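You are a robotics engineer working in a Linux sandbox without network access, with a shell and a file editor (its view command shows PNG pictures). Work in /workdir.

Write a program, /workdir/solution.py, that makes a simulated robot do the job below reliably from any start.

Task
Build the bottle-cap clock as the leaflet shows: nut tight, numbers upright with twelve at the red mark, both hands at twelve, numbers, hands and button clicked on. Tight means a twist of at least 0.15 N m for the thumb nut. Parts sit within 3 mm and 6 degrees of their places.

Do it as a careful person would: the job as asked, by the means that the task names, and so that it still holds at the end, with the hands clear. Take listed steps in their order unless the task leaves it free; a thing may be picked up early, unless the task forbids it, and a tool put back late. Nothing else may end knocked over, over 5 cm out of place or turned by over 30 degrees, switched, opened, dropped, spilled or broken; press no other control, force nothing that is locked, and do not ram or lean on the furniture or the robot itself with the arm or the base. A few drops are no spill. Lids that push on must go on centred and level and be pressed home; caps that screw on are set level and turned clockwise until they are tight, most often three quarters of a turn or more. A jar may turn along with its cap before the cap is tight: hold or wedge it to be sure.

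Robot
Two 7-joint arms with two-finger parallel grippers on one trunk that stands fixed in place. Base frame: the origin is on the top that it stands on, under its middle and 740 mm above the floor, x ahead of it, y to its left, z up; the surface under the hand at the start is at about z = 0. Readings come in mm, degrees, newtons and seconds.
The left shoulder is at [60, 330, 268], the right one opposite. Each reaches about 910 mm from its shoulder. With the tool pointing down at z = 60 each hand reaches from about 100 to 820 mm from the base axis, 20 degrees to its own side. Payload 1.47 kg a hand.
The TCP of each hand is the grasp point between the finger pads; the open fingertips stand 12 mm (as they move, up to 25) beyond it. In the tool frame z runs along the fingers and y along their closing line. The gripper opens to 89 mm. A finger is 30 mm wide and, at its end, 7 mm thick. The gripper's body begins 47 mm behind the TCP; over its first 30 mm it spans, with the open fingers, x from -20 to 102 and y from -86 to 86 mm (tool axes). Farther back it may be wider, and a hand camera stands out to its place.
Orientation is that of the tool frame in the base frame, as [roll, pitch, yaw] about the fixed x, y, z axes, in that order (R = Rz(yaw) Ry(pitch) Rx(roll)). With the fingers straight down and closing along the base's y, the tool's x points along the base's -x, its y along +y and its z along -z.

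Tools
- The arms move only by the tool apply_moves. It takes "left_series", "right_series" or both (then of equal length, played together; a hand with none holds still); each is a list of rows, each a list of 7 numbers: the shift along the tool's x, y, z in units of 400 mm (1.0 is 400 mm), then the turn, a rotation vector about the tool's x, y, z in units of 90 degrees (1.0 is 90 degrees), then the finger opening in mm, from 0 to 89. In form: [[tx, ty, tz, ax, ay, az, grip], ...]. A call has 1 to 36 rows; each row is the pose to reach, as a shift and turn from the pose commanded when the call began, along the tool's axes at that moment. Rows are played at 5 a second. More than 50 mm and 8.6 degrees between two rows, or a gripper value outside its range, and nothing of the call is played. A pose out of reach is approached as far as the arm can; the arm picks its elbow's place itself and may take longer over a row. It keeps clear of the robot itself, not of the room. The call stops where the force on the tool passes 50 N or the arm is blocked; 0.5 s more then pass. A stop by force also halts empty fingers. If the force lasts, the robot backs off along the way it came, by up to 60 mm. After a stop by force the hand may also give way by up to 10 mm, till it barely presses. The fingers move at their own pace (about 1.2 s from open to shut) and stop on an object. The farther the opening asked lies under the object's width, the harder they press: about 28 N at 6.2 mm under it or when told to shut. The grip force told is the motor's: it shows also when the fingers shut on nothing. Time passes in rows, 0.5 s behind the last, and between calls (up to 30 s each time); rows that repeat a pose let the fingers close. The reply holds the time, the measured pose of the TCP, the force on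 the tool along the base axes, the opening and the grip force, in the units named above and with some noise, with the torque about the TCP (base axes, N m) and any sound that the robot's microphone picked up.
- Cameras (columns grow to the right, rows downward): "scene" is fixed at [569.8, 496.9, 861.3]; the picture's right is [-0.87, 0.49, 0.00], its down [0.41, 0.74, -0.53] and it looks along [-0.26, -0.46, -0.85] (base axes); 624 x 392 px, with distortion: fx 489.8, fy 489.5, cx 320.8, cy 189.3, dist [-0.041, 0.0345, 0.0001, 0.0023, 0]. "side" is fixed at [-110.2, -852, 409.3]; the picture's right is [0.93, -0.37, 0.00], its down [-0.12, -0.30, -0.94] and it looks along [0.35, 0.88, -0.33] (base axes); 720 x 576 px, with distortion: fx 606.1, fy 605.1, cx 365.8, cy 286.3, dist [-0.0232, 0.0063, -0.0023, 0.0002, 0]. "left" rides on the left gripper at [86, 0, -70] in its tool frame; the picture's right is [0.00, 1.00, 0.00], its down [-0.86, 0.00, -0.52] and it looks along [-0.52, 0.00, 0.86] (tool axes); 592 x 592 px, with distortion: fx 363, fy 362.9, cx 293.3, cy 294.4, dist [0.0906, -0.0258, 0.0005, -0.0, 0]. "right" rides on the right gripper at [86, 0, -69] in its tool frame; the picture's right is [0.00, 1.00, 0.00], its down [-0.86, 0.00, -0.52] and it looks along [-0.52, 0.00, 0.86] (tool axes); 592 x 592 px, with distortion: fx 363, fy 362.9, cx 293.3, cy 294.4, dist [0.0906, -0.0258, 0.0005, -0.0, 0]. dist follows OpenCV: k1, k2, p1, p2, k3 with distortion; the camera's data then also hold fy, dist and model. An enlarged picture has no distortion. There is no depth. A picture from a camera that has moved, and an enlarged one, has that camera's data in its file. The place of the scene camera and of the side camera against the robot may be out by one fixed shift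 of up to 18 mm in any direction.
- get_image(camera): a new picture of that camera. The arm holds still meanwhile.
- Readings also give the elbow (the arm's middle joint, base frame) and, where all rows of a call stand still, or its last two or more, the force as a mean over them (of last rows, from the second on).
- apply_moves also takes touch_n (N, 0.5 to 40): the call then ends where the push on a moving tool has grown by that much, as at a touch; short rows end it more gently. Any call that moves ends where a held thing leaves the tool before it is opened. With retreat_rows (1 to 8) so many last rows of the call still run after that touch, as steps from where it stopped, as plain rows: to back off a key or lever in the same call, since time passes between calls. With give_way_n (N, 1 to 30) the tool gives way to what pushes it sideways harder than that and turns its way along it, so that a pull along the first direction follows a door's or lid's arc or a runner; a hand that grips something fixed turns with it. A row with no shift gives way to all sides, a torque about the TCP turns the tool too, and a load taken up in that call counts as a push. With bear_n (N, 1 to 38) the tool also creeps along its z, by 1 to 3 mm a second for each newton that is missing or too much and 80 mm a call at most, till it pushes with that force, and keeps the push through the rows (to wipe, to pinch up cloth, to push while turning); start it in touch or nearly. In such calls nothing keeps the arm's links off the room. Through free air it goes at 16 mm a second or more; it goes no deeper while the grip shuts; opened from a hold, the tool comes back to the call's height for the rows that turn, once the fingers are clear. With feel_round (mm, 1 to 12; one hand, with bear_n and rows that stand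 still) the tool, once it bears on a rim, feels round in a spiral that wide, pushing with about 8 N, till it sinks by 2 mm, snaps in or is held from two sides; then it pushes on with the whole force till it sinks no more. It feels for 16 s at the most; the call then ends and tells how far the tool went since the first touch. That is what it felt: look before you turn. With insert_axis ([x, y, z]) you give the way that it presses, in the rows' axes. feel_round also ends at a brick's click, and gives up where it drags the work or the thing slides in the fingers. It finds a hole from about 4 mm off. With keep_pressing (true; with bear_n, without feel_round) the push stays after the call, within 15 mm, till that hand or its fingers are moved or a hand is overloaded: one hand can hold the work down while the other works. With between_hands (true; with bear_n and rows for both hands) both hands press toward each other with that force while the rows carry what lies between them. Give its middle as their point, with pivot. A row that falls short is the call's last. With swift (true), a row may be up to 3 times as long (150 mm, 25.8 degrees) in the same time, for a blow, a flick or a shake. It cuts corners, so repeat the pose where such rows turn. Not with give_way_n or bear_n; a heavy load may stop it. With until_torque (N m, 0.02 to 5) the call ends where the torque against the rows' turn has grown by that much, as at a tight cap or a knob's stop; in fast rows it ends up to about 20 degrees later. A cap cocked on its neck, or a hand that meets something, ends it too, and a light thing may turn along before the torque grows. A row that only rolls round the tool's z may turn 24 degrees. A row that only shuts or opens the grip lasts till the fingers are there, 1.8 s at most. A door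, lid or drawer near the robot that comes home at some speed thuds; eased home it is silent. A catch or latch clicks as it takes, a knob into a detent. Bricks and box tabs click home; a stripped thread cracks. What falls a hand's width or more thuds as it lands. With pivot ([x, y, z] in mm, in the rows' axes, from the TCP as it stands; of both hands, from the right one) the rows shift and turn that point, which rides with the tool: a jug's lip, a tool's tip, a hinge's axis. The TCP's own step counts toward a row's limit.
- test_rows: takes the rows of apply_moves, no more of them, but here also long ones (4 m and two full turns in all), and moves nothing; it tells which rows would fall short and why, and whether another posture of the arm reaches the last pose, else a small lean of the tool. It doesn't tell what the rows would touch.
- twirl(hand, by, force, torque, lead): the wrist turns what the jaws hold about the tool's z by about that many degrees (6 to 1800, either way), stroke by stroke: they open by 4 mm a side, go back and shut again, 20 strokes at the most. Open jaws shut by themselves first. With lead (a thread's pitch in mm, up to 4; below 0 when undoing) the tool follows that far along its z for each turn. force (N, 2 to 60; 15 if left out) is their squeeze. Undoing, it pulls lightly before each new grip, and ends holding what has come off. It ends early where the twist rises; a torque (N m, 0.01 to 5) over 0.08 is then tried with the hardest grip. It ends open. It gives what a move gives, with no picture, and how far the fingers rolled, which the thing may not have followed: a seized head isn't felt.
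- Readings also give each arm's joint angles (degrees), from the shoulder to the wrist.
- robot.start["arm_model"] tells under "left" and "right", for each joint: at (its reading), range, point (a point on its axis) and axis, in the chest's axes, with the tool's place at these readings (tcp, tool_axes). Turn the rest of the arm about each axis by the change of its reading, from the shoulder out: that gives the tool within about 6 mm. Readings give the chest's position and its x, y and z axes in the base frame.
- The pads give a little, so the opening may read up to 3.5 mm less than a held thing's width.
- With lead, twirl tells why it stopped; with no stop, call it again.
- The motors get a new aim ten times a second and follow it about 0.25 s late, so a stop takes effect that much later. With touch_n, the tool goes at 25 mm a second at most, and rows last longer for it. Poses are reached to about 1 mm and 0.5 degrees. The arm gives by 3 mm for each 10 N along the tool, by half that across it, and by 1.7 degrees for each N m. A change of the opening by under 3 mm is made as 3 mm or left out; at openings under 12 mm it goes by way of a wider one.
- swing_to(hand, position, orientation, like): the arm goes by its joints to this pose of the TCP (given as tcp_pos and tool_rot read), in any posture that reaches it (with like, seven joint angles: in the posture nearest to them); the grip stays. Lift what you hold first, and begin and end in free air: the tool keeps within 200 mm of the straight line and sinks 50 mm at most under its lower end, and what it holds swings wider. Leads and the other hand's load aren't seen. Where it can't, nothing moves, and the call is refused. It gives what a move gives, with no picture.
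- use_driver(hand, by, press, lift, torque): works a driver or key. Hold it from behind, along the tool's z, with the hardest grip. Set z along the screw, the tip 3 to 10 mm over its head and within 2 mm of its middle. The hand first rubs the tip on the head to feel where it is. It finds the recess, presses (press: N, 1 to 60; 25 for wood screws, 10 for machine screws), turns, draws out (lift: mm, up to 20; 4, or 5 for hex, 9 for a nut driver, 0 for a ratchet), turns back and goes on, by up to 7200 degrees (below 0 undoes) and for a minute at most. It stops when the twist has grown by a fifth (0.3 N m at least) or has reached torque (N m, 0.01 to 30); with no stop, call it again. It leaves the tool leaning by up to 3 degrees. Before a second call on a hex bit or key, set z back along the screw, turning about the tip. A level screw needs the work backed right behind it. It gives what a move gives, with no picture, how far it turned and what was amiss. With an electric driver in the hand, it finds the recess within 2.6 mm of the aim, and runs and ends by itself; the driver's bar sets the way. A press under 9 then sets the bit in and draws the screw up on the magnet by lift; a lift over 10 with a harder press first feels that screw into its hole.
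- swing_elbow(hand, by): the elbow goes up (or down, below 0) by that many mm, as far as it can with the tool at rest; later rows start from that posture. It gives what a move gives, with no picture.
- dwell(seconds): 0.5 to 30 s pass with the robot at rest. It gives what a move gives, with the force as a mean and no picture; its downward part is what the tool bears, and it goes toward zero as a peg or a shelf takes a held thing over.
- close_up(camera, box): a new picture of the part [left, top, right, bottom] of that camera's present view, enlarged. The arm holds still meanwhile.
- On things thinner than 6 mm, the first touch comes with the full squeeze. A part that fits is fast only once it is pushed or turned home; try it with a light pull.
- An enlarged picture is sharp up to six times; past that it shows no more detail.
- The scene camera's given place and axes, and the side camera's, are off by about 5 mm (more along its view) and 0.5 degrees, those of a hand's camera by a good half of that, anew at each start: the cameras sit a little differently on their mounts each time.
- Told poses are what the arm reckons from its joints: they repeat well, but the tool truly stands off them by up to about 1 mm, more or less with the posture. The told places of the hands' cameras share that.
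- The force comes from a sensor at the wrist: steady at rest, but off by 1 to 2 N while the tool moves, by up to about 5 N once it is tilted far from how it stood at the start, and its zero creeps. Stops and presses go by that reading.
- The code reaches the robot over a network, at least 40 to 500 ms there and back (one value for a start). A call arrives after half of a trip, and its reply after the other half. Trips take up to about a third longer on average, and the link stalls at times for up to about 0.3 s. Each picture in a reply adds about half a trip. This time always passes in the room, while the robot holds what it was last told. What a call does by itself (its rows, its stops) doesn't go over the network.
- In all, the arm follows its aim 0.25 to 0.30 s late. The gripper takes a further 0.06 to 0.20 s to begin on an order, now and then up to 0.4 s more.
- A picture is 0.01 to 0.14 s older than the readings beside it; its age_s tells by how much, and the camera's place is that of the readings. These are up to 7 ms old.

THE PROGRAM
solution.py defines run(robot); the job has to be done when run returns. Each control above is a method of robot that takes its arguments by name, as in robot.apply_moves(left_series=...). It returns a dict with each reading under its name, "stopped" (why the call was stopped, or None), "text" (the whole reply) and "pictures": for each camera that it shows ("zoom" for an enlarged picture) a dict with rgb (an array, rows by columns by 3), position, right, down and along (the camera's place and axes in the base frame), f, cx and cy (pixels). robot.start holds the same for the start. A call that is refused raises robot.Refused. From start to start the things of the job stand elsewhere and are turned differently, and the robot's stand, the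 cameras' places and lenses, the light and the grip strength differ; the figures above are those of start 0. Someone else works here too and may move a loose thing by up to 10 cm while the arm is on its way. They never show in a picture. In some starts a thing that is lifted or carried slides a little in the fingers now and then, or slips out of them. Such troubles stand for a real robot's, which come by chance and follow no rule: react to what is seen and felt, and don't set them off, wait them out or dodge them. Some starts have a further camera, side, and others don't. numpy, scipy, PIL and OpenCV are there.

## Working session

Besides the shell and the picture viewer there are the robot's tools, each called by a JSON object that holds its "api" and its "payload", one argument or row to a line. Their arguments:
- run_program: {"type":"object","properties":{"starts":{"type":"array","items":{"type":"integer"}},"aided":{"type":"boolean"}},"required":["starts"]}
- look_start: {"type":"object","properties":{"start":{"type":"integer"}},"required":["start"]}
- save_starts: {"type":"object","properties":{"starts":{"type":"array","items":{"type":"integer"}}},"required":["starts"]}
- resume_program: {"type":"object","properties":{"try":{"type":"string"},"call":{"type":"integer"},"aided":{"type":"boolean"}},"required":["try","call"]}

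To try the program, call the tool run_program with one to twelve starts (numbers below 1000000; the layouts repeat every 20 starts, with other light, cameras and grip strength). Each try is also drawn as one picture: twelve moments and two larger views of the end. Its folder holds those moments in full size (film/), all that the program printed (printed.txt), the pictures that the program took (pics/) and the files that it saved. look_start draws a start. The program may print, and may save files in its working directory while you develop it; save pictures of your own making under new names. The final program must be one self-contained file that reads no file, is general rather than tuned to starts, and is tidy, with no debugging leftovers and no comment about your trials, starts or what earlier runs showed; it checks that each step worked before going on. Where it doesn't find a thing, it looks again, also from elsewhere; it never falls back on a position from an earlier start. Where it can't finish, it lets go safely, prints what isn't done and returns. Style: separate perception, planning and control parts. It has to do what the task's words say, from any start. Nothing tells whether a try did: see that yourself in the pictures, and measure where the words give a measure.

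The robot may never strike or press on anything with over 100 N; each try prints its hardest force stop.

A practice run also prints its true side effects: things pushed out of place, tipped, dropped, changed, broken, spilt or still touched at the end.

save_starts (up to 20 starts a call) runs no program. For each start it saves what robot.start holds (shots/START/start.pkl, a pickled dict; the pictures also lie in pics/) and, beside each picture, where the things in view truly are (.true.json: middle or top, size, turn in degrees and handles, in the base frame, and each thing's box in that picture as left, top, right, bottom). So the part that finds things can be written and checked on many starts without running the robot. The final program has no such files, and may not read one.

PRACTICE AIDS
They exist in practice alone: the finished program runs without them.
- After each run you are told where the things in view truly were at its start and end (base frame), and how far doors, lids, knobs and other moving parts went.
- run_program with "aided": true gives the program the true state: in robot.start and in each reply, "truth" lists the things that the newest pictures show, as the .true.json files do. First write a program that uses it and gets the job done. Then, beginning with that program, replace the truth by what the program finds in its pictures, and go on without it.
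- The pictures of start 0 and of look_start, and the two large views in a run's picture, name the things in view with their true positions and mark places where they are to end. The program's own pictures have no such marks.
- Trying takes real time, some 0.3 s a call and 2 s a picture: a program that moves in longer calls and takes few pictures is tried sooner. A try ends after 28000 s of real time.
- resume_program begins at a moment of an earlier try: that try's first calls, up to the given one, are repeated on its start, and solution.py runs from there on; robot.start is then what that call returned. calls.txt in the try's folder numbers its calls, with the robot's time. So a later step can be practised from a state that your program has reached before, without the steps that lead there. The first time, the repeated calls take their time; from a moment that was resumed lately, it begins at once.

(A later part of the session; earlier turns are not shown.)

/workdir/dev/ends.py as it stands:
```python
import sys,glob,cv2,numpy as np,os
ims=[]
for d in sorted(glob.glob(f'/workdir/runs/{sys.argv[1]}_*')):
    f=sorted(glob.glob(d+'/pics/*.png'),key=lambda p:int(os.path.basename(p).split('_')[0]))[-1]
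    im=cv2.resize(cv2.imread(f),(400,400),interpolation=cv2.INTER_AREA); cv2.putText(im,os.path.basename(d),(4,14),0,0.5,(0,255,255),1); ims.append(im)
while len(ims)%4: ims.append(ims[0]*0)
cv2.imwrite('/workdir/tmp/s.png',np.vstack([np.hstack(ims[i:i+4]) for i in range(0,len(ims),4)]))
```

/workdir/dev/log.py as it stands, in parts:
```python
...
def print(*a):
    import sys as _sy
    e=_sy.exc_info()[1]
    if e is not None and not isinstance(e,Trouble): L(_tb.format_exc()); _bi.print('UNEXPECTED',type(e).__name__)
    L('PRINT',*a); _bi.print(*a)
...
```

{"api": "run_program", "payload": {
  "starts": [200,201,202,204,205,208,210,211,212,213,214,215]
}}

```text
start 200: the program ran to its end; ended at 1560 s after 868 calls; force stops 0; side effects: none; picture: runs/068_start200/film.png
truly, at the start (base frame, mm): clock movement middle [99.0, 153.0, 29.0], turned -100.0 degrees; clock face board middle [394.0, 296.0, 42.0], turned -98.0 degrees; steel washer middle [445.0, -140.0, 21.0], turned -90.0 degrees; number cap middle [184.0, -188.0, 26.0], turned -58.0 degrees; number cap middle [202.0, -236.0, 26.0], turned -95.0 degrees; number cap middle [220.0, -285.0, 26.0], turned -65.0 degrees; number cap middle [238.0, -334.0, 26.0], turned -40.0 degrees; number cap middle [233.0, -169.0, 26.0], turned -80.0 degrees; number cap middle [251.0, -218.0, 26.0], turned -52.0 degrees; number cap middle [269.0, -267.0, 26.0], turned -102.0 degrees; number cap middle [287.0, -316.0, 26.0], turned -62.0 degrees; number cap middle [281.0, -151.0, 26.0], turned -85.0 degrees; number cap middle [300.0, -200.0, 26.0], turned -46.0 degrees; number cap middle [318.0, -249.0, 26.0], turned -76.0 degrees; number cap middle [336.0, -297.0, 26.0], turned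 -35.0 degrees; thumb nut middle [525.0, -51.0, 5.0], turned -140.0 degrees
truly, at the end (base frame, mm): clock movement middle [357.0, 49.0, 41.0], turned -90.0 degrees; clock face board middle [344.0, 49.0, 35.0], turned -90.0 degrees; steel washer middle [344.0, 49.0, 34.0], turned -69.0 degrees; number cap middle [273.0, 90.0, 40.0], turned -90.0 degrees; number cap middle [385.0, -22.0, 40.0], turned -90.0 degrees; number cap middle [415.0, 90.0, 40.0], turned -90.0 degrees; number cap middle [303.0, -22.0, 40.0], turned -90.0 degrees; number cap middle [344.0, 131.0, 40.0], turned -90.0 degrees; number cap middle [426.0, 49.0, 40.0], turned -90.0 degrees; number cap middle [273.0, 8.0, 40.0], turned -90.0 degrees; number cap middle [415.0, 8.0, 40.0], turned -90.0 degrees; number cap middle [344.0, -33.0, 40.0], turned -90.0 degrees; number cap middle [385.0, 120.0, 40.0], turned -90.0 degrees; number cap middle [262.0, 49.0, 40.0], turned -90.0 degrees; number cap middle [303.0, 120.0, 40.0], turned -90.0 degrees; thumb nut middle [345.0, 49.0, 39.0], turned 161.0 degrees
Setback: the right arm was stopped in row 8 (right hand): the held thing left the tool.
The clock is built.

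start 201: the program ran to its end; ended at 1143 s after 713 calls; force stops 0; side effects: none; picture: runs/068_start201/film.png
truly, at the start (base frame, mm): clock movement middle [188.0, 215.0, 29.0], turned 120.0 degrees; clock face board middle [396.0, 296.0, 42.0], turned -64.0 degrees; steel washer middle [420.0, -176.0, 21.0], turned -93.0 degrees; number cap middle [202.0, -202.0, 26.0], turned -75.0 degrees; number cap middle [206.0, -254.0, 26.0], turned -112.0 degrees; number cap middle [209.0, -306.0, 26.0], turned -82.0 degrees; number cap middle [212.0, -358.0, 26.0], turned -57.0 degrees; number cap middle [254.0, -199.0, 26.0], turned -97.0 degrees; number cap middle [257.0, -251.0, 26.0], turned -69.0 degrees; number cap middle [261.0, -303.0, 26.0], turned -119.0 degrees; number cap middle [264.0, -355.0, 26.0], turned -79.0 degrees; number cap middle [306.0, -196.0, 26.0], turned -102.0 degrees; number cap middle [309.0, -248.0, 26.0], turned -63.0 degrees; number cap middle [312.0, -300.0, 26.0], turned -93.0 degrees; number cap middle [316.0, -352.0, 26.0], turned -52.0 degrees; thumb nut middle [478.0, -214.0, 15.0], turned -102.0 degrees
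truly, at the end (base frame, mm): clock movement middle [358.0, 0.0, 41.0], turned -90.0 degrees; clock face board middle [346.0, 1.0, 35.0], turned -90.0 degrees; steel washer middle [346.0, 0.0, 34.0], turned -54.0 degrees; number cap middle [275.0, 41.0, 40.0], turned -90.0 degrees; number cap middle [387.0, -70.0, 40.0], turned -90.0 degrees; number cap middle [417.0, 42.0, 40.0], turned -90.0 degrees; number cap middle [305.0, -71.0, 40.0], turned -90.0 degrees; number cap middle [345.0, 83.0, 40.0], turned -90.0 degrees; number cap middle [428.0, 1.0, 40.0], turned -90.0 degrees; number cap middle [275.0, -41.0, 40.0], turned -90.0 degrees; number cap middle [417.0, -40.0, 40.0], turned -90.0 degrees; number cap middle [346.0, -81.0, 40.0], turned -90.0 degrees; number cap middle [386.0, 72.0, 40.0], turned -90.0 degrees; number cap middle [264.0, 0.0, 40.0], turned -89.0 degrees; number cap middle [304.0, 71.0, 40.0], turned -90.0 degrees; thumb nut middle [346.0, 0.0, 39.0], turned -84.0 degrees
The clock is built.

start 202: the program ran to its end; ended at 1159 s after 692 calls; force stops 0; side effects: none; picture: runs/068_start202/film.png
truly, at the start (base frame, mm): clock movement middle [140.0, 148.0, 29.0], turned 24.0 degrees; clock face board middle [326.0, 283.0, 42.0], turned -89.0 degrees; steel washer middle [411.0, -170.0, 21.0], turned -89.0 degrees; number cap middle [164.0, -215.0, 26.0], turned -62.0 degrees; number cap middle [178.0, -265.0, 26.0], turned -99.0 degrees; number cap middle [193.0, -315.0, 26.0], turned -69.0 degrees; number cap middle [207.0, -365.0, 26.0], turned -44.0 degrees; number cap middle [214.0, -201.0, 26.0], turned -84.0 degrees; number cap middle [228.0, -251.0, 26.0], turned -56.0 degrees; number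 cap middle [243.0, -301.0, 26.0], turned -106.0 degrees; number cap middle [257.0, -351.0, 26.0], turned -66.0 degrees; number cap middle [264.0, -186.0, 26.0], turned -89.0 degrees; number cap middle [278.0, -236.0, 26.0], turned -50.0 degrees; number cap middle [293.0, -287.0, 26.0], turned -80.0 degrees; number cap middle [307.0, -337.0, 26.0], turned -39.0 degrees; thumb nut middle [477.0, -228.0, 15.0], turned 104.0 degrees
truly, at the end (base frame, mm): clock movement middle [357.0, 0.0, 41.0], turned -91.0 degrees; clock face board middle [345.0, 0.0, 35.0], turned -90.0 degrees; steel washer middle [345.0, 0.0, 34.0], turned -67.0 degrees; number cap middle [274.0, 41.0, 40.0], turned -90.0 degrees; number cap middle [386.0, -71.0, 40.0], turned -90.0 degrees; number cap middle [416.0, 41.0, 40.0], turned -90.0 degrees; number cap middle [304.0, -71.0, 40.0], turned -90.0 degrees; number cap middle [344.0, 82.0, 40.0], turned -90.0 degrees; number cap middle [427.0, 0.0, 40.0], turned -90.0 degrees; number cap middle [274.0, -41.0, 40.0], turned -90.0 degrees; number cap middle [416.0, -41.0, 40.0], turned -90.0 degrees; number cap middle [345.0, -82.0, 40.0], turned -89.0 degrees; number cap middle [386.0, 71.0, 40.0], turned -90.0 degrees; number cap middle [263.0, 0.0, 40.0], turned -89.0 degrees; number cap middle [304.0, 71.0, 40.0], turned -90.0 degrees; thumb nut middle [345.0, 0.0, 39.0], turned 74.0 degrees
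The clock is built.

start 204: the program ran to its end; ended at 1341 s after 821 calls; force stops 0; side effects: none; picture: runs/068_start204/film.png
truly, at the start (base frame, mm): clock movement middle [117.0, 47.0, 29.0], turned -154.0 degrees; clock face board middle [401.0, 387.0, 42.0], turned -114.0 degrees; steel washer middle [457.0, -112.0, 21.0], turned -81.0 degrees; number cap middle [156.0, -54.0, 26.0], turned -82.0 degrees; number cap middle [152.0, -106.0, 26.0], turned -119.0 degrees; number cap middle [149.0, -158.0, 26.0], turned -89.0 degrees; number cap middle [145.0, -210.0, 26.0], turned -64.0 degrees; number cap middle [207.0, -57.0, 26.0], turned -104.0 degrees; number cap middle [204.0, -109.0, 26.0], turned -76.0 degrees; number cap middle [201.0, -161.0, 26.0], turned -126.0 degrees; number cap middle [197.0, -213.0, 26.0], turned -86.0 degrees; number cap middle [259.0, -61.0, 26.0], turned -109.0 degrees; number cap middle [256.0, -113.0, 26.0], turned -70.0 degrees; number cap middle [252.0, -165.0, 26.0], turned -100.0 degrees; number cap middle [249.0, -216.0, 26.0], turned -59.0 degrees; thumb nut middle [520.0, -153.0, 15.0], turned -174.0 degrees
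truly, at the end (base frame, mm): clock movement middle [357.0, 100.0, 41.0], turned -90.0 degrees; clock face board middle [345.0, 100.0, 35.0], turned -90.0 degrees; steel washer middle [345.0, 100.0, 34.0], turned -47.0 degrees; number cap middle [274.0, 140.0, 40.0], turned -90.0 degrees; number cap middle [387.0, 29.0, 40.0], turned -90.0 degrees; number cap middle [416.0, 141.0, 40.0], turned -90.0 degrees; number cap middle [305.0, 29.0, 40.0], turned -89.0 degrees; number cap middle [345.0, 182.0, 40.0], turned -89.0 degrees; number cap middle [427.0, 100.0, 40.0], turned -90.0 degrees; number cap middle [275.0, 58.0, 40.0], turned -90.0 degrees; number cap middle [417.0, 59.0, 40.0], turned -90.0 degrees; number cap middle [346.0, 18.0, 40.0], turned -90.0 degrees; number cap middle [386.0, 171.0, 40.0], turned -89.0 degrees; number cap middle [263.0, 99.0, 40.0], turned -90.0 degrees; number cap middle [304.0, 171.0, 40.0], turned -89.0 degrees; thumb nut middle [345.0, 100.0, 39.0], turned -179.0 degrees
The clock is built.

start 205: the program ran to its end; ended at 1310 s after 697 calls; force stops 0; side effects: none; picture: runs/068_start205/film.png
truly, at the start (base frame, mm): clock movement middle [160.0, 28.0, 29.0], turned 6.0 degrees; clock face board middle [370.0, 182.0, 42.0], turned -103.0 degrees; steel washer middle [408.0, -218.0, 21.0], turned -86.0 degrees; number cap middle [205.0, -221.0, 26.0], turned -85.0 degrees; number cap middle [199.0, -273.0, 26.0], turned -122.0 degrees; number cap middle [193.0, -325.0, 26.0], turned -92.0 degrees; number cap middle [186.0, -376.0, 26.0], turned -67.0 degrees; number cap middle [257.0, -228.0, 26.0], turned -107.0 degrees; number cap middle [251.0, -279.0, 26.0], turned -79.0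 degrees; number cap middle [244.0, -331.0, 26.0], turned -129.0 degrees; number cap middle [238.0, -383.0, 26.0], turned -89.0 degrees; number cap middle [309.0, -234.0, 26.0], turned -112.0 degrees; number cap middle [302.0, -286.0, 26.0], turned -73.0 degrees; number cap middle [296.0, -337.0, 26.0], turned -103.0 degrees; number cap middle [289.0, -389.0, 26.0], turned -62.0 degrees; thumb nut middle [477.0, -280.0, 15.0], turned 73.0 degrees
truly, at the end (base frame, mm): clock movement middle [357.0, -51.0, 41.0], turned -91.0 degrees; clock face board middle [344.0, -51.0, 35.0], turned -90.0 degrees; steel washer middle [345.0, -51.0, 34.0], turned -66.0 degrees; number cap middle [273.0, -10.0, 40.0], turned -90.0 degrees; number cap middle [385.0, -122.0, 40.0], turned -90.0 degrees; number cap middle [415.0, -10.0, 40.0], turned -90.0 degrees; number cap middle [303.0, -122.0, 40.0], turned -90.0 degrees; number cap middle [344.0, 31.0, 40.0], turned -90.0 degrees; number cap middle [426.0, -51.0, 40.0], turned -90.0 degrees; number cap middle [273.0, -92.0, 40.0], turned -90.0 degrees; number cap middle [415.0, -92.0, 40.0], turned -90.0 degrees; number cap middle [344.0, -133.0, 40.0], turned -90.0 degrees; number cap middle [385.0, 20.0, 40.0], turned -90.0 degrees; number cap middle [262.0, -51.0, 40.0], turned -90.0 degrees; number cap middle [303.0, 20.0, 40.0], turned -90.0 degrees; thumb nut middle [345.0, -50.0, 39.0], turned 97.0 degrees
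The clock is built.

start 208: the program ran to its end; ended at 1312 s after 726 calls; force stops 0; side effects: none; picture: runs/068_start208/film.png
truly, at the start (base frame, mm): clock movement middle [185.0, 411.0, 29.0], turned 19.0 degrees; clock face board middle [450.0, 442.0, 42.0], turned -93.0 degrees; steel washer middle [455.0, -79.0, 21.0], turned -86.0 degrees; number cap middle [159.0, -81.0, 26.0], turned -79.0 degrees; number cap middle [158.0, -133.0, 26.0], turned -116.0 degrees; number cap middle [158.0, -185.0, 26.0], turned -86.0 degrees; number cap middle [157.0, -237.0, 26.0], turned -61.0 degrees; number cap middle [211.0, -82.0, 26.0], turned -101.0 degrees; number cap middle [210.0, -134.0, 26.0], turned -73.0 degrees; number cap middle [210.0, -186.0, 26.0], turned -123.0 degrees; number cap middle [209.0, -238.0, 26.0], turned -83.0 degrees; number cap middle [263.0, -82.0, 26.0], turned -106.0 degrees; number cap middle [262.0, -134.0, 26.0], turned -67.0 degrees; number cap middle [262.0, -186.0, 26.0], turned -97.0 degrees; number cap middle [261.0, -238.0, 26.0], turned -56.0 degrees; thumb nut middle [456.0, -133.0, 15.0], turned -167.0 degrees
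truly, at the end (base frame, mm): clock movement middle [357.0, 100.0, 41.0], turned -91.0 degrees; clock face board middle [344.0, 100.0, 35.0], turned -90.0 degrees; steel washer middle [345.0, 100.0, 34.0], turned -125.0 degrees; number cap middle [273.0, 141.0, 40.0], turned -90.0 degrees; number cap middle [385.0, 29.0, 40.0], turned -90.0 degrees; number cap middle [415.0, 141.0, 40.0], turned -90.0 degrees; number cap middle [303.0, 29.0, 40.0], turned -90.0 degrees; number cap middle [344.0, 182.0, 40.0], turned -90.0 degrees; number cap middle [426.0, 100.0, 40.0], turned -90.0 degrees; number cap middle [273.0, 59.0, 40.0], turned -90.0 degrees; number cap middle [415.0, 59.0, 40.0], turned -90.0 degrees; number cap middle [344.0, 18.0, 40.0], turned -90.0 degrees; number cap middle [385.0, 171.0, 40.0], turned -90.0 degrees; number cap middle [262.0, 100.0, 40.0], turned -90.0 degrees; number cap middle [303.0, 171.0, 40.0], turned -90.0 degrees; thumb nut middle [345.0, 100.0, 39.0], turned 175.0 degrees
The clock is built.

start 210: the program ran to its end; ended at 1260 s after 727 calls; force stops 0; side effects: none; picture: runs/068_start210/film.png
truly, at the start (base frame, mm): clock movement middle [74.0, 217.0, 29.0], turned 47.0 degrees; clock face board middle [414.0, 366.0, 42.0], turned -110.0 degrees; steel washer middle [355.0, -82.0, 21.0], turned -88.0 degrees; number cap middle [173.0, -77.0, 26.0], turned -92.0 degrees; number cap middle [160.0, -128.0, 26.0], turned -129.0 degrees; number cap middle [148.0, -178.0, 26.0], turned -99.0 degrees; number cap middle [135.0, -229.0, 26.0], turned -74.0 degrees; number cap middle [223.0, -90.0, 26.0], turned -114.0 degrees; number cap middle [211.0, -140.0, 26.0], turned -86.0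 degrees; number cap middle [198.0, -191.0, 26.0], turned -136.0 degrees; number cap middle [186.0, -241.0, 26.0], turned -96.0 degrees; number cap middle [274.0, -103.0, 26.0], turned -119.0 degrees; number cap middle [261.0, -153.0, 26.0], turned -80.0 degrees; number cap middle [249.0, -204.0, 26.0], turned -110.0 degrees; number cap middle [236.0, -254.0, 26.0], turned -69.0 degrees; thumb nut middle [391.0, -141.0, 15.0], turned -82.0 degrees
truly, at the end (base frame, mm): clock movement middle [357.0, 100.0, 41.0], turned -90.0 degrees; clock face board middle [346.0, 100.0, 35.0], turned -90.0 degrees; steel washer middle [346.0, 100.0, 34.0], turned -51.0 degrees; number cap middle [274.0, 141.0, 40.0], turned -90.0 degrees; number cap middle [387.0, 29.0, 40.0], turned -90.0 degrees; number cap middle [416.0, 142.0, 40.0], turned -90.0 degrees; number cap middle [305.0, 29.0, 40.0], turned -90.0 degrees; number cap middle [345.0, 182.0, 40.0], turned -90.0 degrees; number cap middle [428.0, 101.0, 40.0], turned -90.0 degrees; number cap middle [275.0, 59.0, 40.0], turned -91.0 degrees; number cap middle [417.0, 60.0, 40.0], turned -90.0 degrees; number cap middle [346.0, 18.0, 40.0], turned -90.0 degrees; number cap middle [386.0, 172.0, 40.0], turned -90.0 degrees; number cap middle [264.0, 100.0, 40.0], turned -90.0 degrees; number cap middle [304.0, 171.0, 40.0], turned -90.0 degrees; thumb nut middle [345.0, 100.0, 39.0], turned -84.0 degrees
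The clock is built.

start 211: the program ran to its end; ended at 1217 s after 714 calls; force stops 0; side effects: none; picture: runs/068_start211/film.png
truly, at the start (base frame, mm): clock movement middle [64.0, 159.0, 29.0], turned 108.0 degrees; clock face board middle [396.0, 360.0, 42.0], turned -101.0 degrees; steel washer middle [383.0, -95.0, 21.0], turned -74.0 degrees; number cap middle [172.0, -114.0, 26.0], turned -73.0 degrees; number cap middle [177.0, -166.0, 26.0], turned -110.0 degrees; number cap middle [182.0, -218.0, 26.0], turned -80.0 degrees; number cap middle [187.0, -269.0, 26.0], turned -55.0 degrees; number cap middle [224.0, -109.0, 26.0], turned -95.0 degrees; number cap middle [229.0, -161.0, 26.0], turned -67.0 degrees; number cap middle [234.0, -213.0, 26.0], turned -117.0 degrees; number cap middle [239.0, -264.0, 26.0], turned -77.0 degrees; number cap middle [276.0, -104.0, 26.0], turned -100.0 degrees; number cap middle [281.0, -156.0, 26.0], turned -61.0 degrees; number cap middle [286.0, -208.0, 26.0], turned -91.0 degrees; number cap middle [291.0, -259.0, 26.0], turned -50.0 degrees; thumb nut middle [565.0, -155.0, 5.0], turned 79.0 degrees
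truly, at the end (base frame, mm): clock movement middle [357.0, 100.0, 41.0], turned -91.0 degrees; clock face board middle [344.0, 101.0, 35.0], turned -90.0 degrees; steel washer middle [345.0, 100.0, 34.0], turned -68.0 degrees; number cap middle [273.0, 142.0, 40.0], turned -91.0 degrees; number cap middle [385.0, 30.0, 40.0], turned -90.0 degrees; number cap middle [415.0, 142.0, 40.0], turned -90.0 degrees; number cap middle [303.0, 30.0, 40.0], turned -90.0 degrees; number cap middle [344.0, 183.0, 40.0], turned -90.0 degrees; number cap middle [426.0, 101.0, 40.0], turned -91.0 degrees; number cap middle [273.0, 60.0, 40.0], turned -91.0 degrees; number cap middle [415.0, 60.0, 40.0], turned -90.0 degrees; number cap middle [344.0, 19.0, 40.0], turned -90.0 degrees; number cap middle [385.0, 172.0, 40.0], turned -90.0 degrees; number cap middle [262.0, 101.0, 40.0], turned -90.0 degrees; number cap middle [303.0, 172.0, 40.0], turned -90.0 degrees; thumb nut middle [345.0, 100.0, 39.0], turned 36.0 degrees
The clock is built.

start 212: the program ran to its end; ended at 1450 s after 853 calls; force stops 0; side effects: none; picture: runs/068_start212/film.png
truly, at the start (base frame, mm): clock movement middle [161.0, 214.0, 29.0], turned -128.0 degrees; clock face board middle [422.0, 209.0, 42.0], turned -95.0 degrees; steel washer middle [454.0, -190.0, 21.0], turned -84.0 degrees; number cap middle [186.0, -156.0, 26.0], turned -81.0 degrees; number cap middle [183.0, -208.0, 26.0], turned -118.0 degrees; number cap middle [180.0, -260.0, 26.0], turned -88.0 degrees; number cap middle [177.0, -312.0, 26.0], turned -63.0 degrees; number cap middle [238.0, -160.0, 26.0], turned -103.0 degrees; number cap middle [235.0, -211.0, 26.0], turned -75.0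 degrees; number cap middle [232.0, -263.0, 26.0], turned -125.0 degrees; number cap middle [229.0, -315.0, 26.0], turned -85.0 degrees; number cap middle [290.0, -163.0, 26.0], turned -108.0 degrees; number cap middle [287.0, -214.0, 26.0], turned -69.0 degrees; number cap middle [284.0, -266.0, 26.0], turned -99.0 degrees; number cap middle [281.0, -318.0, 26.0], turned -58.0 degrees; thumb nut middle [522.0, -243.0, 15.0], turned -103.0 degrees
truly, at the end (base frame, mm): clock movement middle [357.0, 0.0, 41.0], turned -91.0 degrees; clock face board middle [345.0, 1.0, 35.0], turned -90.0 degrees; steel washer middle [345.0, 0.0, 34.0], turned -65.0 degrees; number cap middle [274.0, 41.0, 40.0], turned -90.0 degrees; number cap middle [386.0, -70.0, 40.0], turned -90.0 degrees; number cap middle [416.0, 42.0, 40.0], turned -90.0 degrees; number cap middle [304.0, -71.0, 40.0], turned -89.0 degrees; number cap middle [345.0, 83.0, 40.0], turned -90.0 degrees; number cap middle [427.0, 1.0, 40.0], turned -90.0 degrees; number cap middle [274.0, -41.0, 40.0], turned -90.0 degrees; number cap middle [416.0, -40.0, 40.0], turned -90.0 degrees; number cap middle [345.0, -81.0, 40.0], turned -90.0 degrees; number cap middle [386.0, 72.0, 40.0], turned -90.0 degrees; number cap middle [263.0, 0.0, 40.0], turned -89.0 degrees; number cap middle [304.0, 72.0, 40.0], turned -90.0 degrees; thumb nut middle [345.0, 0.0, 39.0], turned -53.0 degrees
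Setback: the cap 9 catches above its seat.
Setback: the right arm was stopped in row 11 (right hand): the held thing left the tool.
The clock is built.

start 213: the program ran to its end; ended at 1286 s after 761 calls; force stops 0; side effects: none; picture: runs/068_start213/film.png
truly, at the start (base frame, mm): clock movement middle [89.0, 149.0, 29.0], turned 80.0 degrees; clock face board middle [399.0, 457.0, 42.0], turned -115.0 degrees; steel washer middle [424.0, -117.0, 21.0], turned -86.0 degrees; number cap middle [223.0, -78.0, 26.0], turned -77.0 degrees; number cap middle [225.0, -130.0, 26.0], turned -114.0 degrees; number cap middle [226.0, -182.0, 26.0], turned -84.0 degrees; number cap middle [227.0, -234.0, 26.0], turned -59.0 degrees; number cap middle [275.0, -76.0, 26.0], turned -99.0 degrees; number cap middle [277.0, -128.0, 26.0], turned -71.0 degrees; number cap middle [278.0, -180.0, 26.0], turned -121.0 degrees; number cap middle [279.0, -232.0, 26.0], turned -81.0 degrees; number cap middle [327.0, -75.0, 26.0], turned -104.0 degrees; number cap middle [329.0, -127.0, 26.0], turned -65.0 degrees; number cap middle [330.0, -179.0, 26.0], turned -95.0 degrees; number cap middle [331.0, -231.0, 26.0], turned -54.0 degrees; thumb nut middle [540.0, -151.0, 5.0], turned 4.0 degrees
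truly, at the end (base frame, mm): clock movement middle [357.0, 100.0, 41.0], turned -91.0 degrees; clock face board middle [344.0, 99.0, 35.0], turned -90.0 degrees; steel washer middle [344.0, 100.0, 34.0], turned -52.0 degrees; number cap middle [273.0, 140.0, 40.0], turned -90.0 degrees; number cap middle [386.0, 28.0, 40.0], turned -90.0 degrees; number cap middle [415.0, 141.0, 40.0], turned -90.0 degrees; number cap middle [304.0, 28.0, 40.0], turned -89.0 degrees; number cap middle [344.0, 181.0, 40.0], turned -90.0 degrees; number cap middle [426.0, 100.0, 40.0], turned -90.0 degrees; number cap middle [274.0, 58.0, 40.0], turned -90.0 degrees; number cap middle [416.0, 59.0, 40.0], turned -90.0 degrees; number cap middle [345.0, 17.0, 40.0], turned -90.0 degrees; number cap middle [385.0, 170.0, 40.0], turned -90.0 degrees; number cap middle [262.0, 99.0, 40.0], turned -90.0 degrees; number cap middle [303.0, 170.0, 40.0], turned -90.0 degrees; thumb nut middle [345.0, 100.0, 39.0], turned -52.0 degrees
The clock is built.

start 214: the program ran to its end; ended at 1435 s after 781 calls; force stops 0; side effects: none; picture: runs/068_start214/film.png
truly, at the start (base frame, mm): clock movement middle [175.0, 318.0, 29.0], turned -119.0 degrees; clock face board middle [433.0, 294.0, 42.0], turned -74.0 degrees; steel washer middle [457.0, -120.0, 21.0], turned -88.0 degrees; number cap middle [252.0, -161.0, 26.0], turned -102.0 degrees; number cap middle [231.0, -208.0, 26.0], turned -139.0 degrees; number cap middle [210.0, -256.0, 26.0], turned -109.0 degrees; number cap middle [189.0, -303.0, 26.0], turned -84.0 degrees; number cap middle [300.0, -182.0, 26.0], turned -124.0 degrees; number cap middle [278.0, -230.0, 26.0], turned -96.0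 degrees; number cap middle [257.0, -277.0, 26.0], turned -146.0 degrees; number cap middle [236.0, -325.0, 26.0], turned -106.0 degrees; number cap middle [347.0, -203.0, 26.0], turned -129.0 degrees; number cap middle [326.0, -251.0, 26.0], turned -90.0 degrees; number cap middle [305.0, -298.0, 26.0], turned -120.0 degrees; number cap middle [284.0, -346.0, 26.0], turned -79.0 degrees; thumb nut middle [496.0, -136.0, 15.0], turned 167.0 degrees
truly, at the end (base frame, mm): clock movement middle [357.0, 50.0, 41.0], turned -90.0 degrees; clock face board middle [345.0, 50.0, 35.0], turned -90.0 degrees; steel washer middle [345.0, 50.0, 34.0], turned -65.0 degrees; number cap middle [274.0, 91.0, 40.0], turned -91.0 degrees; number cap middle [386.0, -21.0, 40.0], turned -91.0 degrees; number cap middle [416.0, 91.0, 40.0], turned -90.0 degrees; number cap middle [304.0, -21.0, 40.0], turned -90.0 degrees; number cap middle [345.0, 132.0, 40.0], turned -90.0 degrees; number cap middle [427.0, 50.0, 40.0], turned -90.0 degrees; number cap middle [274.0, 9.0, 40.0], turned -90.0 degrees; number cap middle [416.0, 9.0, 40.0], turned -90.0 degrees; number cap middle [345.0, -32.0, 40.0], turned -90.0 degrees; number cap middle [386.0, 121.0, 40.0], turned -90.0 degrees; number cap middle [263.0, 50.0, 40.0], turned -90.0 degrees; number cap middle [304.0, 121.0, 40.0], turned -89.0 degrees; thumb nut middle [345.0, 50.0, 39.0], turned 160.0 degrees
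The clock is built.

start 215: the program ran to its end; ended at 1267 s after 726 calls; force stops 0; side effects: none; picture: runs/068_start215/film.png
truly, at the start (base frame, mm): clock movement middle [120.0, 121.0, 29.0], turned 80.0 degrees; clock face board middle [314.0, 336.0, 42.0], turned -129.0 degrees; steel washer middle [429.0, -83.0, 21.0], turned -87.0 degrees; number cap middle [219.0, -71.0, 26.0], turned -87.0 degrees; number cap middle [211.0, -122.0, 26.0], turned -124.0 degrees; number cap middle [202.0, -173.0, 26.0], turned -94.0 degrees; number cap middle [194.0, -225.0, 26.0], turned -69.0 degrees; number cap middle [271.0, -79.0, 26.0], turned -109.0 degrees; number cap middle [262.0, -131.0, 26.0], turned -81.0 degrees; number cap middle [254.0, -182.0, 26.0], turned -131.0 degrees; number cap middle [245.0, -233.0, 26.0], turned -91.0 degrees; number cap middle [322.0, -88.0, 26.0], turned -114.0 degrees; number cap middle [313.0, -139.0, 26.0], turned -75.0 degrees; number cap middle [305.0, -191.0, 26.0], turned -105.0 degrees; number cap middle [296.0, -242.0, 26.0], turned -64.0 degrees; thumb nut middle [503.0, -163.0, 15.0], turned -44.0 degrees
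truly, at the end (base frame, mm): clock movement middle [357.0, 100.0, 41.0], turned -90.0 degrees; clock face board middle [345.0, 100.0, 35.0], turned -90.0 degrees; steel washer middle [345.0, 99.0, 34.0], turned -53.0 degrees; number cap middle [274.0, 140.0, 40.0], turned -90.0 degrees; number cap middle [387.0, 29.0, 40.0], turned -90.0 degrees; number cap middle [416.0, 141.0, 40.0], turned -90.0 degrees; number cap middle [305.0, 29.0, 40.0], turned -90.0 degrees; number cap middle [345.0, 182.0, 40.0], turned -90.0 degrees; number cap middle [427.0, 100.0, 40.0], turned -90.0 degrees; number cap middle [274.0, 58.0, 40.0], turned -90.0 degrees; number cap middle [416.0, 59.0, 40.0], turned -90.0 degrees; number cap middle [346.0, 18.0, 40.0], turned -90.0 degrees; number cap middle [386.0, 171.0, 40.0], turned -90.0 degrees; number cap middle [263.0, 99.0, 40.0], turned -90.0 degrees; number cap middle [304.0, 171.0, 40.0], turned -90.0 degrees; thumb nut middle [345.0, 100.0, 39.0], turned -49.0 degrees
The clock is built.
```

```bash
cd /workdir; python3 dev/ends.py 068; python3 - <<'E'
import json,glob,numpy as np
for d in sorted(glob.glob('runs/068_*')):
    r=[json.loads(l) for l in open(d+'/links.txt')]
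    f=lambda k:min(x[k] for x in r)
    print(d[5:],'low',f('low'),'paper',f('paper'),'back',f('back'),'wall',f('wall'),'rest',f('rest'),'j3',round(max(abs(x['q'][2]) for x in r)))
E
grep -l -E 'UNEXPECTED|Traceback|REFUSED' runs/068*/log.txt runs/068*/printed.txt; grep -h -E 'twirl|rose to the torque' runs/068*/log.txt | cut -c1-330 | head -14
```

```text
068_start200 low 208.0 paper 148.0 back 106.0 wall 117.0 rest 160.0 j3 151
068_start201 low 194.0 paper 214.0 back 189.0 wall 117.0 rest 193.0 j3 127
068_start202 low 273.0 paper 220.0 back 235.0 wall 116.0 rest 207.0 j3 149
068_start204 low 222.0 paper 189.0 back 130.0 wall 116.0 rest 209.0 j3 141
068_start205 low 273.0 paper 214.0 back 180.0 wall 117.0 rest 217.0 j3 154
068_start208 low 274.0 paper 233.0 back 208.0 wall 117.0 rest 231.0 j3 152
068_start210 low 258.0 paper 183.0 back 136.0 wall 116.0 rest 215.0 j3 144
068_start211 low 274.0 paper 200.0 back 177.0 wall 117.0 rest 212.0 j3 153
068_start212 low 263.0 paper 183.0 back 132.0 wall 116.0 rest 189.0 j3 114
068_start213 low 273.0 paper 212.0 back 158.0 wall 117.0 rest 204.0 j3 112
068_start214 low 238.0 paper 241.0 back 204.0 wall 116.0 rest 211.0 j3 147
068_start215 low 274.0 paper 215.0 back 184.0 wall 117.0 rest 208.0 j3 145
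    r #245 616.2 [345.0, 48.6, 60.3, 34.4, 0.4] w 34.6 F [-0.4, 0.3, -0.4] fingers rolled: 183.0 strokes: 5 stopped: the twist at the wrist rose to the torque asked for
    r #234 534.1 [345.2, 0.1, 61.6, -106.0, 0.4] w 33.5 F [0.1, 0.3, -0.3] fingers rolled: 140.0 strokes: 3 stopped: the twist at the wrist rose to the torque asked for
    r #219 528.1 [345.4, 0.4, 61.9, -128.0, 0.7] w 34.6 F [0.1, -0.2, 0.2] fingers rolled: 164.0 strokes: 3 stopped: the twist at the wrist rose to the torque asked for
    r #255 587.7 [345.5, 99.1, 61.8, 67.2, 0.3] w 33.6 F [0.1, 0.5, 0.4] fingers rolled: 232.0 strokes: 4 stopped: the twist at the wrist rose to the torque asked for
    r #224 586.7 [344.9, -49.9, 61.5, 72.9, 0.0] w 33.5 F [-0.7, -0.1, -0.3] fingers rolled: 219.0 strokes: 4 stopped: the twist at the wrist rose to the torque asked for
    r #238 615.3 [344.2, 99.5, 59.6, 16.0, 0.4] w 34.4 F [-0.7, 0.6, -0.2] head pan, tilt: [12.8, 60.4] fingers rolled: 286.0 strokes: 4 stopped: the twist at the wrist rose to the torque asked for
    r #242 595.6 [345.0, 99.9, 60.7, 26.4, 0.4] w 32.4 F [-0.5, 0.2, 0.0] fingers rolled: 224.0 strokes: 4 stopped: the twist at the wrist rose to the torque asked for
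    r #232 577.8 [344.8, 99.3, 61.6, 56.1, 0.5] w 33.6 F [0.0, -0.4, -0.5] fingers rolled: 270.0 strokes: 4 stopped: the twist at the wrist rose to the torque asked for
    r #220 551.8 [345.3, -0.1, 60.1, 13.1, 0.3] w 33.6 F [0.3, -0.2, 0.6] fingers rolled: 193.0 strokes: 4 stopped: the twist at the wrist rose to the torque asked for
    r #247 602.4 [344.8, 99.8, 60.0, 58.3, 0.6] w 33.6 F [-0.6, 0.8, 0.0] fingers rolled: 230.0 strokes: 4 stopped: the twist at the wrist rose to the torque asked for
    r #247 627.3 [344.3, 49.9, 60.9, 45.8, 0.3] w 34.7 F [-0.6, -0.2, -0.2] fingers rolled: 220.0 strokes: 4 stopped: the twist at the wrist rose to the torque asked for
    r #245 613.4 [345.0, 100.4, 61.0, 15.5, 0.1] w 33.6 F [0.4, 0.2, 0.2] fingers rolled: 245.0 strokes: 4 stopped: the twist at the wrist rose to the torque asked for
```

View /workdir/tmp/s.png

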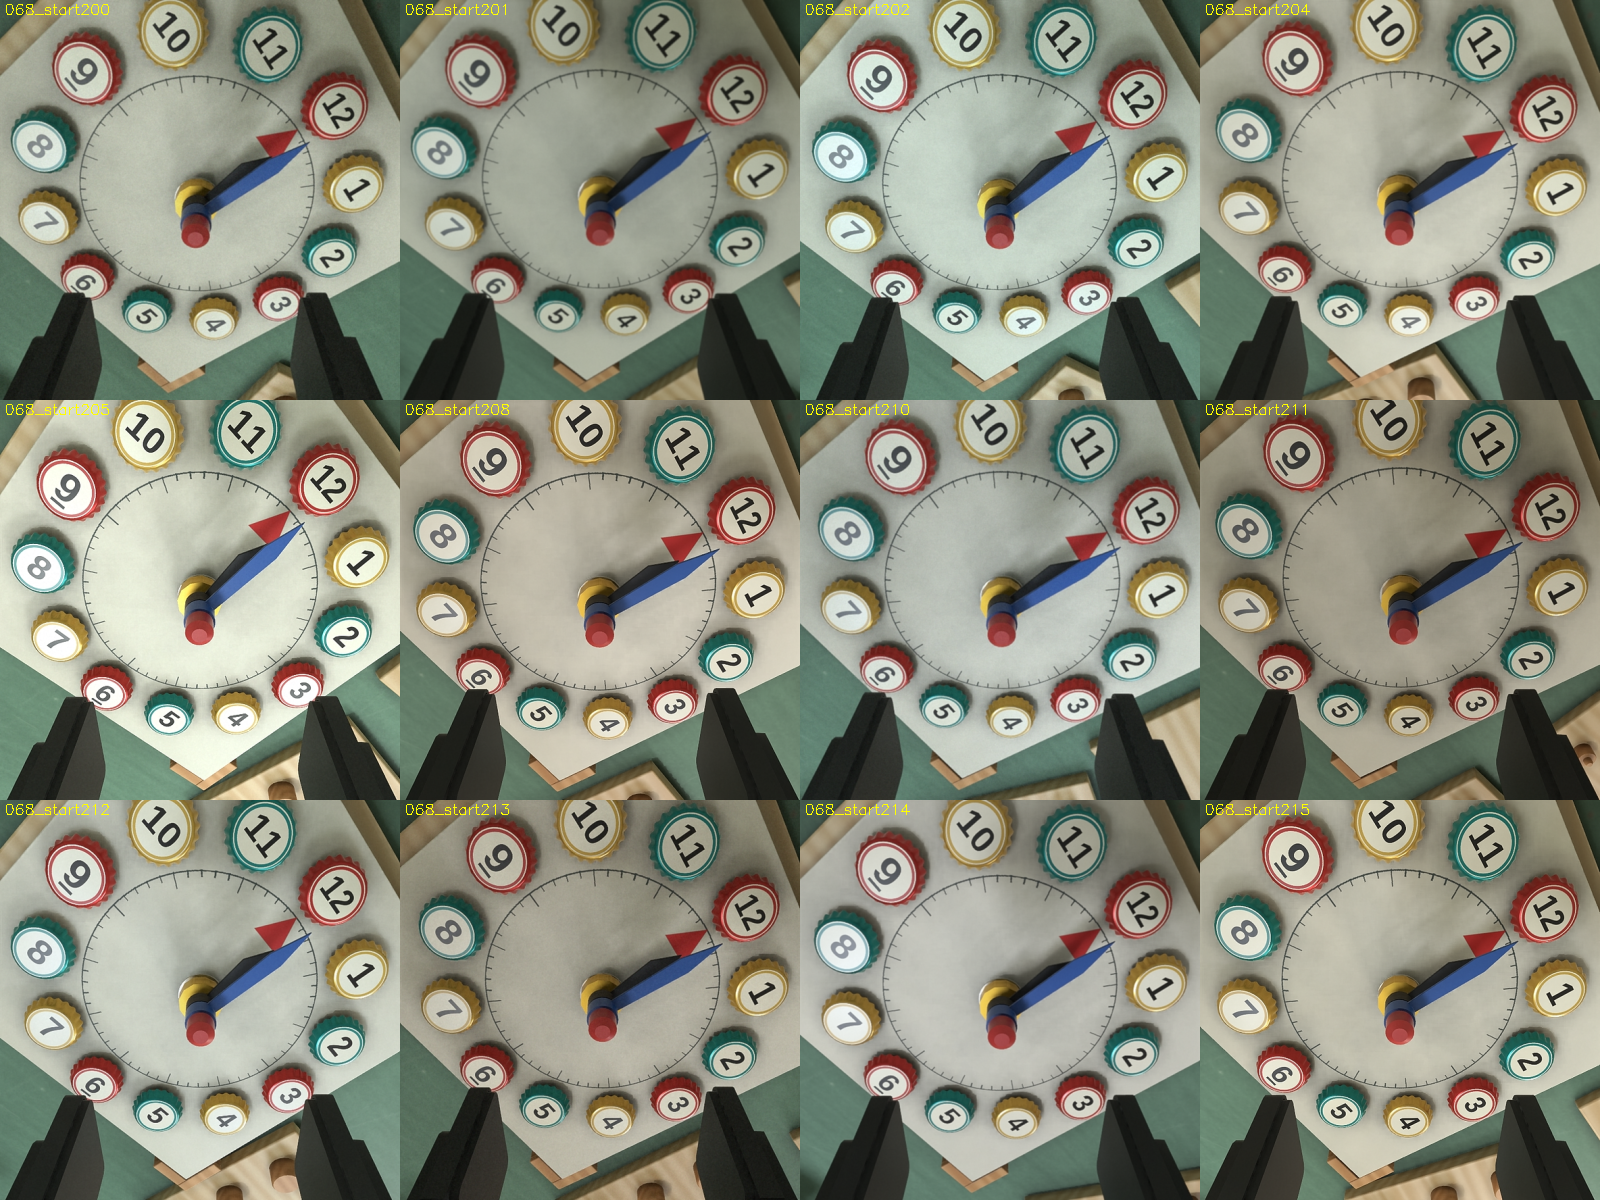

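```bash
cd /workdir; for r in 066_start193 066_start199 068_start212; do echo == $r; n=$(grep -n 'catches above' runs/$r/log.txt | head -1 | cut -d: -f1); s=$(head -$n runs/$r/log.txt | grep -n '^STEP' | tail -1 | cut -d: -f1); sed -n "${s},${n}p" runs/$r/log.txt | grep -E 'STEP|plan|held|SLID|refine|TOUCH|PRINT|agree' | cut -c1-190 | head -24; done
```

```text
== 066_start193
STEP 15 cap 5 after call 516 real 892
  plan cap 5 R grasp [281.8, -176.9, 45.1, 46.4, 0.0] to [275.2, 63.8, 59.3, 74.8, 0.1] part [273.91, 59.0, 37.25, -0.16, 0.09] room 8.0 hold [-5.0, -0.0, 22.09] cpu 0.51
  refine cap 5 v [114] [278.77, -180.06, 23.13, -30.31, 0.0] d [0.18, 0.57, 0.13, 0.0, 0.0, -1.71] shown 1.0
  SLID cap 5 v 115 [274.3, 57.12, 50.99, -0.37, 10.95] tool d [-1.63, 0.38, -1.59, -11.03, -0.8, 0.63] shown 1.0
  agree dial [116] [345.05, 100.19, 28.78, -0.27, 0.36] 0.87
    r #532 974.7 [279.5, 64.6, 62.1, 75.4, 11.6] w 30.3 F [-0.3, -0.3, 0.4] stopped in row 4 (right hand): TOUCH
  held cap 5 v 117 [274.76, 60.01, 47.46, 0.13, 0.64] tool d [0.43, 0.17, -0.75, -0.11, 0.31, -0.35] shown 1.0
    r #536 978.8 [279.1, 64.4, 61.5, 74.9, 11.7] w 30.3 F [-0.4, 0.1, 0.4] stopped in row 4 (right hand): TOUCH
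  held cap 5 v 118 [274.38, 59.64, 46.76, -0.33, 0.41] tool d [0.55, 0.26, -0.41, -0.13, 0.21, -0.09] shown 1.0
    r #540 983.1 [278.9, 64.2, 61.3, 74.9, 11.7] w 30.3 F [-0.4, 0.1, 0.5] stopped in row 5 (right hand): TOUCH
  held cap 5 v 119 [274.56, 59.86, 46.97, -0.25, 0.48] tool d [0.32, -0.15, -0.19, -0.08, 0.12, -0.0] shown 1.0
    r #544 987.1 [278.0, 64.6, 61.9, 75.0, 11.7] w 30.3 F [-0.4, 0.2, 0.2] stopped in row 4 (right hand): TOUCH
  held cap 5 v 120 [273.72, 60.28, 46.44, -0.21, 0.65] tool d [-0.1, -0.1, 0.04, -0.03, 0.17, -0.07] shown 1.0
    r #548 991.1 [277.7, 63.9, 61.5, 74.9, 11.8] w 30.3 F [-0.4, 0.4, 0.1] stopped in row 4 (right hand): TOUCH
  held cap 5 v 121 [273.14, 59.34, 46.63, -0.22, 0.31] tool d [-0.11, 0.08, -0.15, 0.09, -0.18, -0.05] shown 1.0
    r #552 995.3 [278.5, 63.4, 61.2, 74.9, 11.8] w 30.3 F [-0.8, 0.0, 0.5] stopped in row 5 (right hand): TOUCH
  held cap 5 v 122 [273.84, 59.01, 46.8, -0.24, 0.32] tool d [0.04, -0.08, 0.14, -0.07, 0.14, -0.01] shown 1.0
    r #556 999.3 [279.7, 65.0, 62.6, 74.9, 11.8] w 30.3 F [-0.5, -0.5, 0.1] stopped in row 3 (right hand): TOUCH
  held cap 5 v 123 [275.2, 61.01, 47.32, -0.24, 0.28] tool d [0.01, 0.05, -0.02, 0.01, -0.09, 0.01] shown 1.0
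    r #560 1003.2 [277.8, 65.0, 62.8, 75.0, 11.6] w 30.3 F [0.8, 0.1, -0.5] stopped in row 4 (right hand): TOUCH
  held cap 5 v 124 [273.34, 60.87, 47.03, -0.22, 0.25] tool d [0.27, 0.02, 0.06, -0.06, 0.04, 0.07] shown 1.0
    r #564 1007.5 [277.5, 62.9, 61.3, 74.9, 11.6] w 30.3 F [-0.8, 0.1, 0.5] stopped in row 5 (right hand): TOUCH
  held cap 5 v 125 [273.01, 58.66, 46.77, -0.28, 0.22] tool d [-0.1, -0.31, 0.02, 0.03, -0.04, -0.03] shown 1.0
    r #568 1011.5 [279.8, 63.2, 61.3, 74.9, 11.6] w 30.3 F [-0.4, 0.3, 0.4] stopped in row 4 (right hand): TOUCH
== 066_start199
STEP 13 cap 10 after call 448 real 783
  plan cap 10 R grasp [309.0, -352.3, 45.6, 40.7, 0.0] to [385.4, -27.1, 60.5, -14.7, 0.3] part [385.53, -27.04, 37.88, 0.35, 0.26] room 8.0 hold [0.0, -0.0, 22.59] cpu 0.29
  refine cap 10 v [101] [309.0, -352.69, 23.03, 54.74, 0.0] d [-0.34, -0.27, 0.03, 0.0, 0.0, -0.96] shown 1.0
  SLID cap 10 v 102 [384.12, -26.73, 51.82, 0.89, 9.16] tool d [-0.57, 0.25, -1.68, 8.82, -0.82, -0.26] shown 1.0
  agree dial [103] [345.59, -99.04, 28.0, 0.32, 0.22] 0.88
    r #464 854.2 [388.0, -24.5, 61.2, -14.9, 9.0] w 30.5 F [-0.8, -1.1, 0.3] stopped in row 6 (right hand): TOUCH
  held cap 10 v 104 [386.89, -27.88, 46.39, 0.45, 0.9] tool d [0.68, -0.06, -0.11, 0.09, 0.42, 0.05] shown 1.0
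    r #468 858.3 [387.3, -24.1, 61.0, -14.9, 8.8] w 30.5 F [-0.7, -1.6, 0.4] stopped in row 5 (right hand): TOUCH
  held cap 10 v 105 [385.85, -27.34, 46.84, 0.45, 0.35] tool d [-0.32, -0.34, -0.21, 0.03, 0.07, 0.01] shown 1.0
    r #472 862.6 [388.1, -24.7, 61.0, -14.9, 8.8] w 30.5 F [-0.6, -1.2, 0.4] stopped in row 6 (right hand): TOUCH
  held cap 10 v 106 [386.72, -27.95, 46.62, 0.47, 0.4] tool d [0.15, 0.27, 0.07, 0.02, 0.05, -0.01] shown 1.0
    r #476 866.6 [386.9, -23.9, 61.0, -14.9, 8.8] w 30.5 F [-0.4, -1.2, 0.3] stopped in row 5 (right hand): TOUCH
  held cap 10 v 107 [385.36, -27.11, 46.85, 0.44, 0.32] tool d [-0.45, 0.13, -0.32, 0.0, -0.12, 0.01] shown 1.0
    r #480 870.7 [387.0, -24.6, 60.8, -14.9, 8.8] w 30.5 F [-0.4, -1.2, 0.4] stopped in row 5 (right hand): TOUCH
  held cap 10 v 108 [385.93, -28.09, 46.49, 0.5, 0.47] tool d [0.6, -0.02, 0.27, 0.0, 0.21, -0.03] shown 1.0
    r #484 875.0 [386.7, -24.7, 61.0, -14.9, 8.8] w 30.5 F [-0.7, -1.3, 0.4] stopped in row 6 (right hand): TOUCH
  held cap 10 v 109 [385.95, -27.78, 46.43, 0.49, 0.43] tool d [0.02, -0.03, 0.05, 0.01, -0.06, 0.0] shown 1.0
    r #488 879.1 [387.4, -23.1, 60.9, -14.9, 8.8] w 30.5 F [-0.8, -1.2, 0.6] stopped in row 5 (right hand): TOUCH
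  held cap 10 v 110 [386.46, -26.22, 46.37, 0.45, 0.33] tool d [0.13, -0.26, -0.28, 0.01, -0.15, 0.01] shown 1.0
    r #492 883.2 [385.8, -24.0, 61.0, -14.9, 8.8] w 30.5 F [-0.8, -1.4, 0.4] stopped in row 5 (right hand): TOUCH
  held cap 10 v 111 [384.98, -27.07, 46.25, 0.48, 0.47] tool d [0.19, 0.19, 0.16, 0.03, 0.17, -0.0] shown 1.0
    r #496 887.5 [385.4, -26.0, 61.1, -14.9, 8.8] w 30.5 F [-0.6, -1.2, 0.5] stopped in row 5 (right hand): TOUCH
  held cap 10 v 112 [384.51, -28.94, 46.89, 0.48, 0.45] tool d [-0.05, 0.09, -0.03, 0.04, -0.06, -0.01] shown 1.0
    r #500 891.7 [387.6, -25.7, 61.1, -14.9, 8.8] w 30.5 F [-0.5, -1.3, 0.5] stopped in row 5 (right hand): TOUCH
== 068_start212
STEP 9 cap 9 after call 317 real 725
  plan cap 9 R grasp [238.4, -160.7, 45.6, 46.5, 0.0] to [345.0, 82.9, 60.2, 59.8, 0.1] part [345.07, 82.87, 37.56, -0.16, 0.12] room 8.0 hold [0.0, -0.0, 22.59] cpu 0.33
  refine cap 9 v [78] [237.91, -159.8, 23.09, -13.5, 0.0] d [-0.73, 0.74, 0.09, 0.0, 0.0, 0.03] shown 1.0
  SLID cap 9 v 79 [345.92, 83.11, 51.83, 0.58, 13.48] tool d [-0.01, -0.23, -0.98, -13.58, -0.64, 0.11] shown 1.0
  agree dial [80] [344.47, 0.86, 28.58, -0.15, 0.07] 0.9
    r #333 702.8 [349.0, 80.5, 62.3, 60.2, 13.2] w 31.2 F [-0.1, -0.6, 1.5] stopped in row 5 (right hand): TOUCH
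  held cap 9 v 81 [345.39, 83.27, 47.15, 0.07, 0.32] tool d [0.3, 0.15, -0.11, -0.03, 0.1, -0.14] shown 1.0
    r #337 707.7 [348.7, 80.1, 62.2, 60.2, 13.2] w 31.2 F [0.1, -0.4, 1.3] stopped in row 6 (right hand): TOUCH
  held cap 9 v 82 [345.38, 82.77, 47.51, 0.07, 0.33] tool d [-0.09, 0.01, -0.17, -0.02, -0.0, 0.0] shown 1.0
    r #341 711.8 [349.8, 79.8, 63.5, 60.1, 13.2] w 31.2 F [-0.5, -0.9, 1.1] stopped in row 3 (right hand): TOUCH
  held cap 9 v 83 [346.45, 83.03, 47.21, 0.15, 0.47] tool d [0.71, -0.05, 0.23, -0.08, 0.15, -0.11] shown 1.0
    r #345 716.4 [348.9, 80.1, 62.6, 59.7, 13.7] w 31.2 F [-0.2, -0.4, 1.3] stopped in row 6 (right hand): TOUCH
  held cap 9 v 84 [345.01, 82.84, 46.49, -0.44, 0.21] tool d [-0.59, -0.25, -0.3, 0.03, -0.09, 0.11] shown 1.0
    r #349 721.0 [349.2, 80.0, 62.5, 59.7, 13.7] w 31.2 F [-0.3, -0.5, 1.3] stopped in row 5 (right hand): TOUCH
  held cap 9 v 85 [344.8, 82.84, 46.64, -0.42, 0.1] tool d [0.22, -0.03, -0.04, -0.07, 0.08, -0.03] shown 1.0
    r #353 725.2 [349.7, 78.7, 63.1, 59.6, 13.7] w 31.2 F [-0.5, -1.2, 1.3] stopped in row 5 (right hand): TOUCH
  held cap 9 v 86 [345.96, 81.63, 46.67, -0.41, 0.01] tool d [-0.1, 0.25, 0.01, -0.05, 0.08, -0.03] shown 1.0
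    r #357 729.3 [350.0, 81.3, 63.5, 59.7, 13.7] w 31.2 F [-0.6, -0.8, 0.8] stopped in row 4 (right hand): TOUCH
  held cap 9 v 87 [346.48, 84.33, 47.0, -0.41, 0.08] tool d [0.26, -0.35, 0.05, 0.01, -0.08, 0.02] shown 1.0
    r #361 733.5 [348.6, 80.6, 62.5, 59.7, 13.7] w 31.2 F [0.0, -0.7, 1.6] stopped in row 4 (right hand): TOUCH
  held cap 9 v 88 [344.46, 83.19, 46.75, -0.39, 0.02] tool d [0.02, 0.31, -0.02, -0.02, 0.06, -0.03] shown 1.0
    r #365 737.7 [348.4, 78.2, 62.6, 59.7, 13.7] w 31.2 F [-0.1, -0.8, 1.7] stopped in row 5 (right hand): TOUCH
  held cap 9 v 89 [344.05, 80.99, 46.78, -0.39, 0.03] tool d [0.03, -0.14, 0.01, -0.02, -0.01, 0.0] shown 1.0
    r #369 741.6 [350.2, 78.2, 63.7, 59.7, 13.7] w 31.2 F [-0.3, -0.9, 1.3] stopped in row 3 (right hand): TOUCH
```

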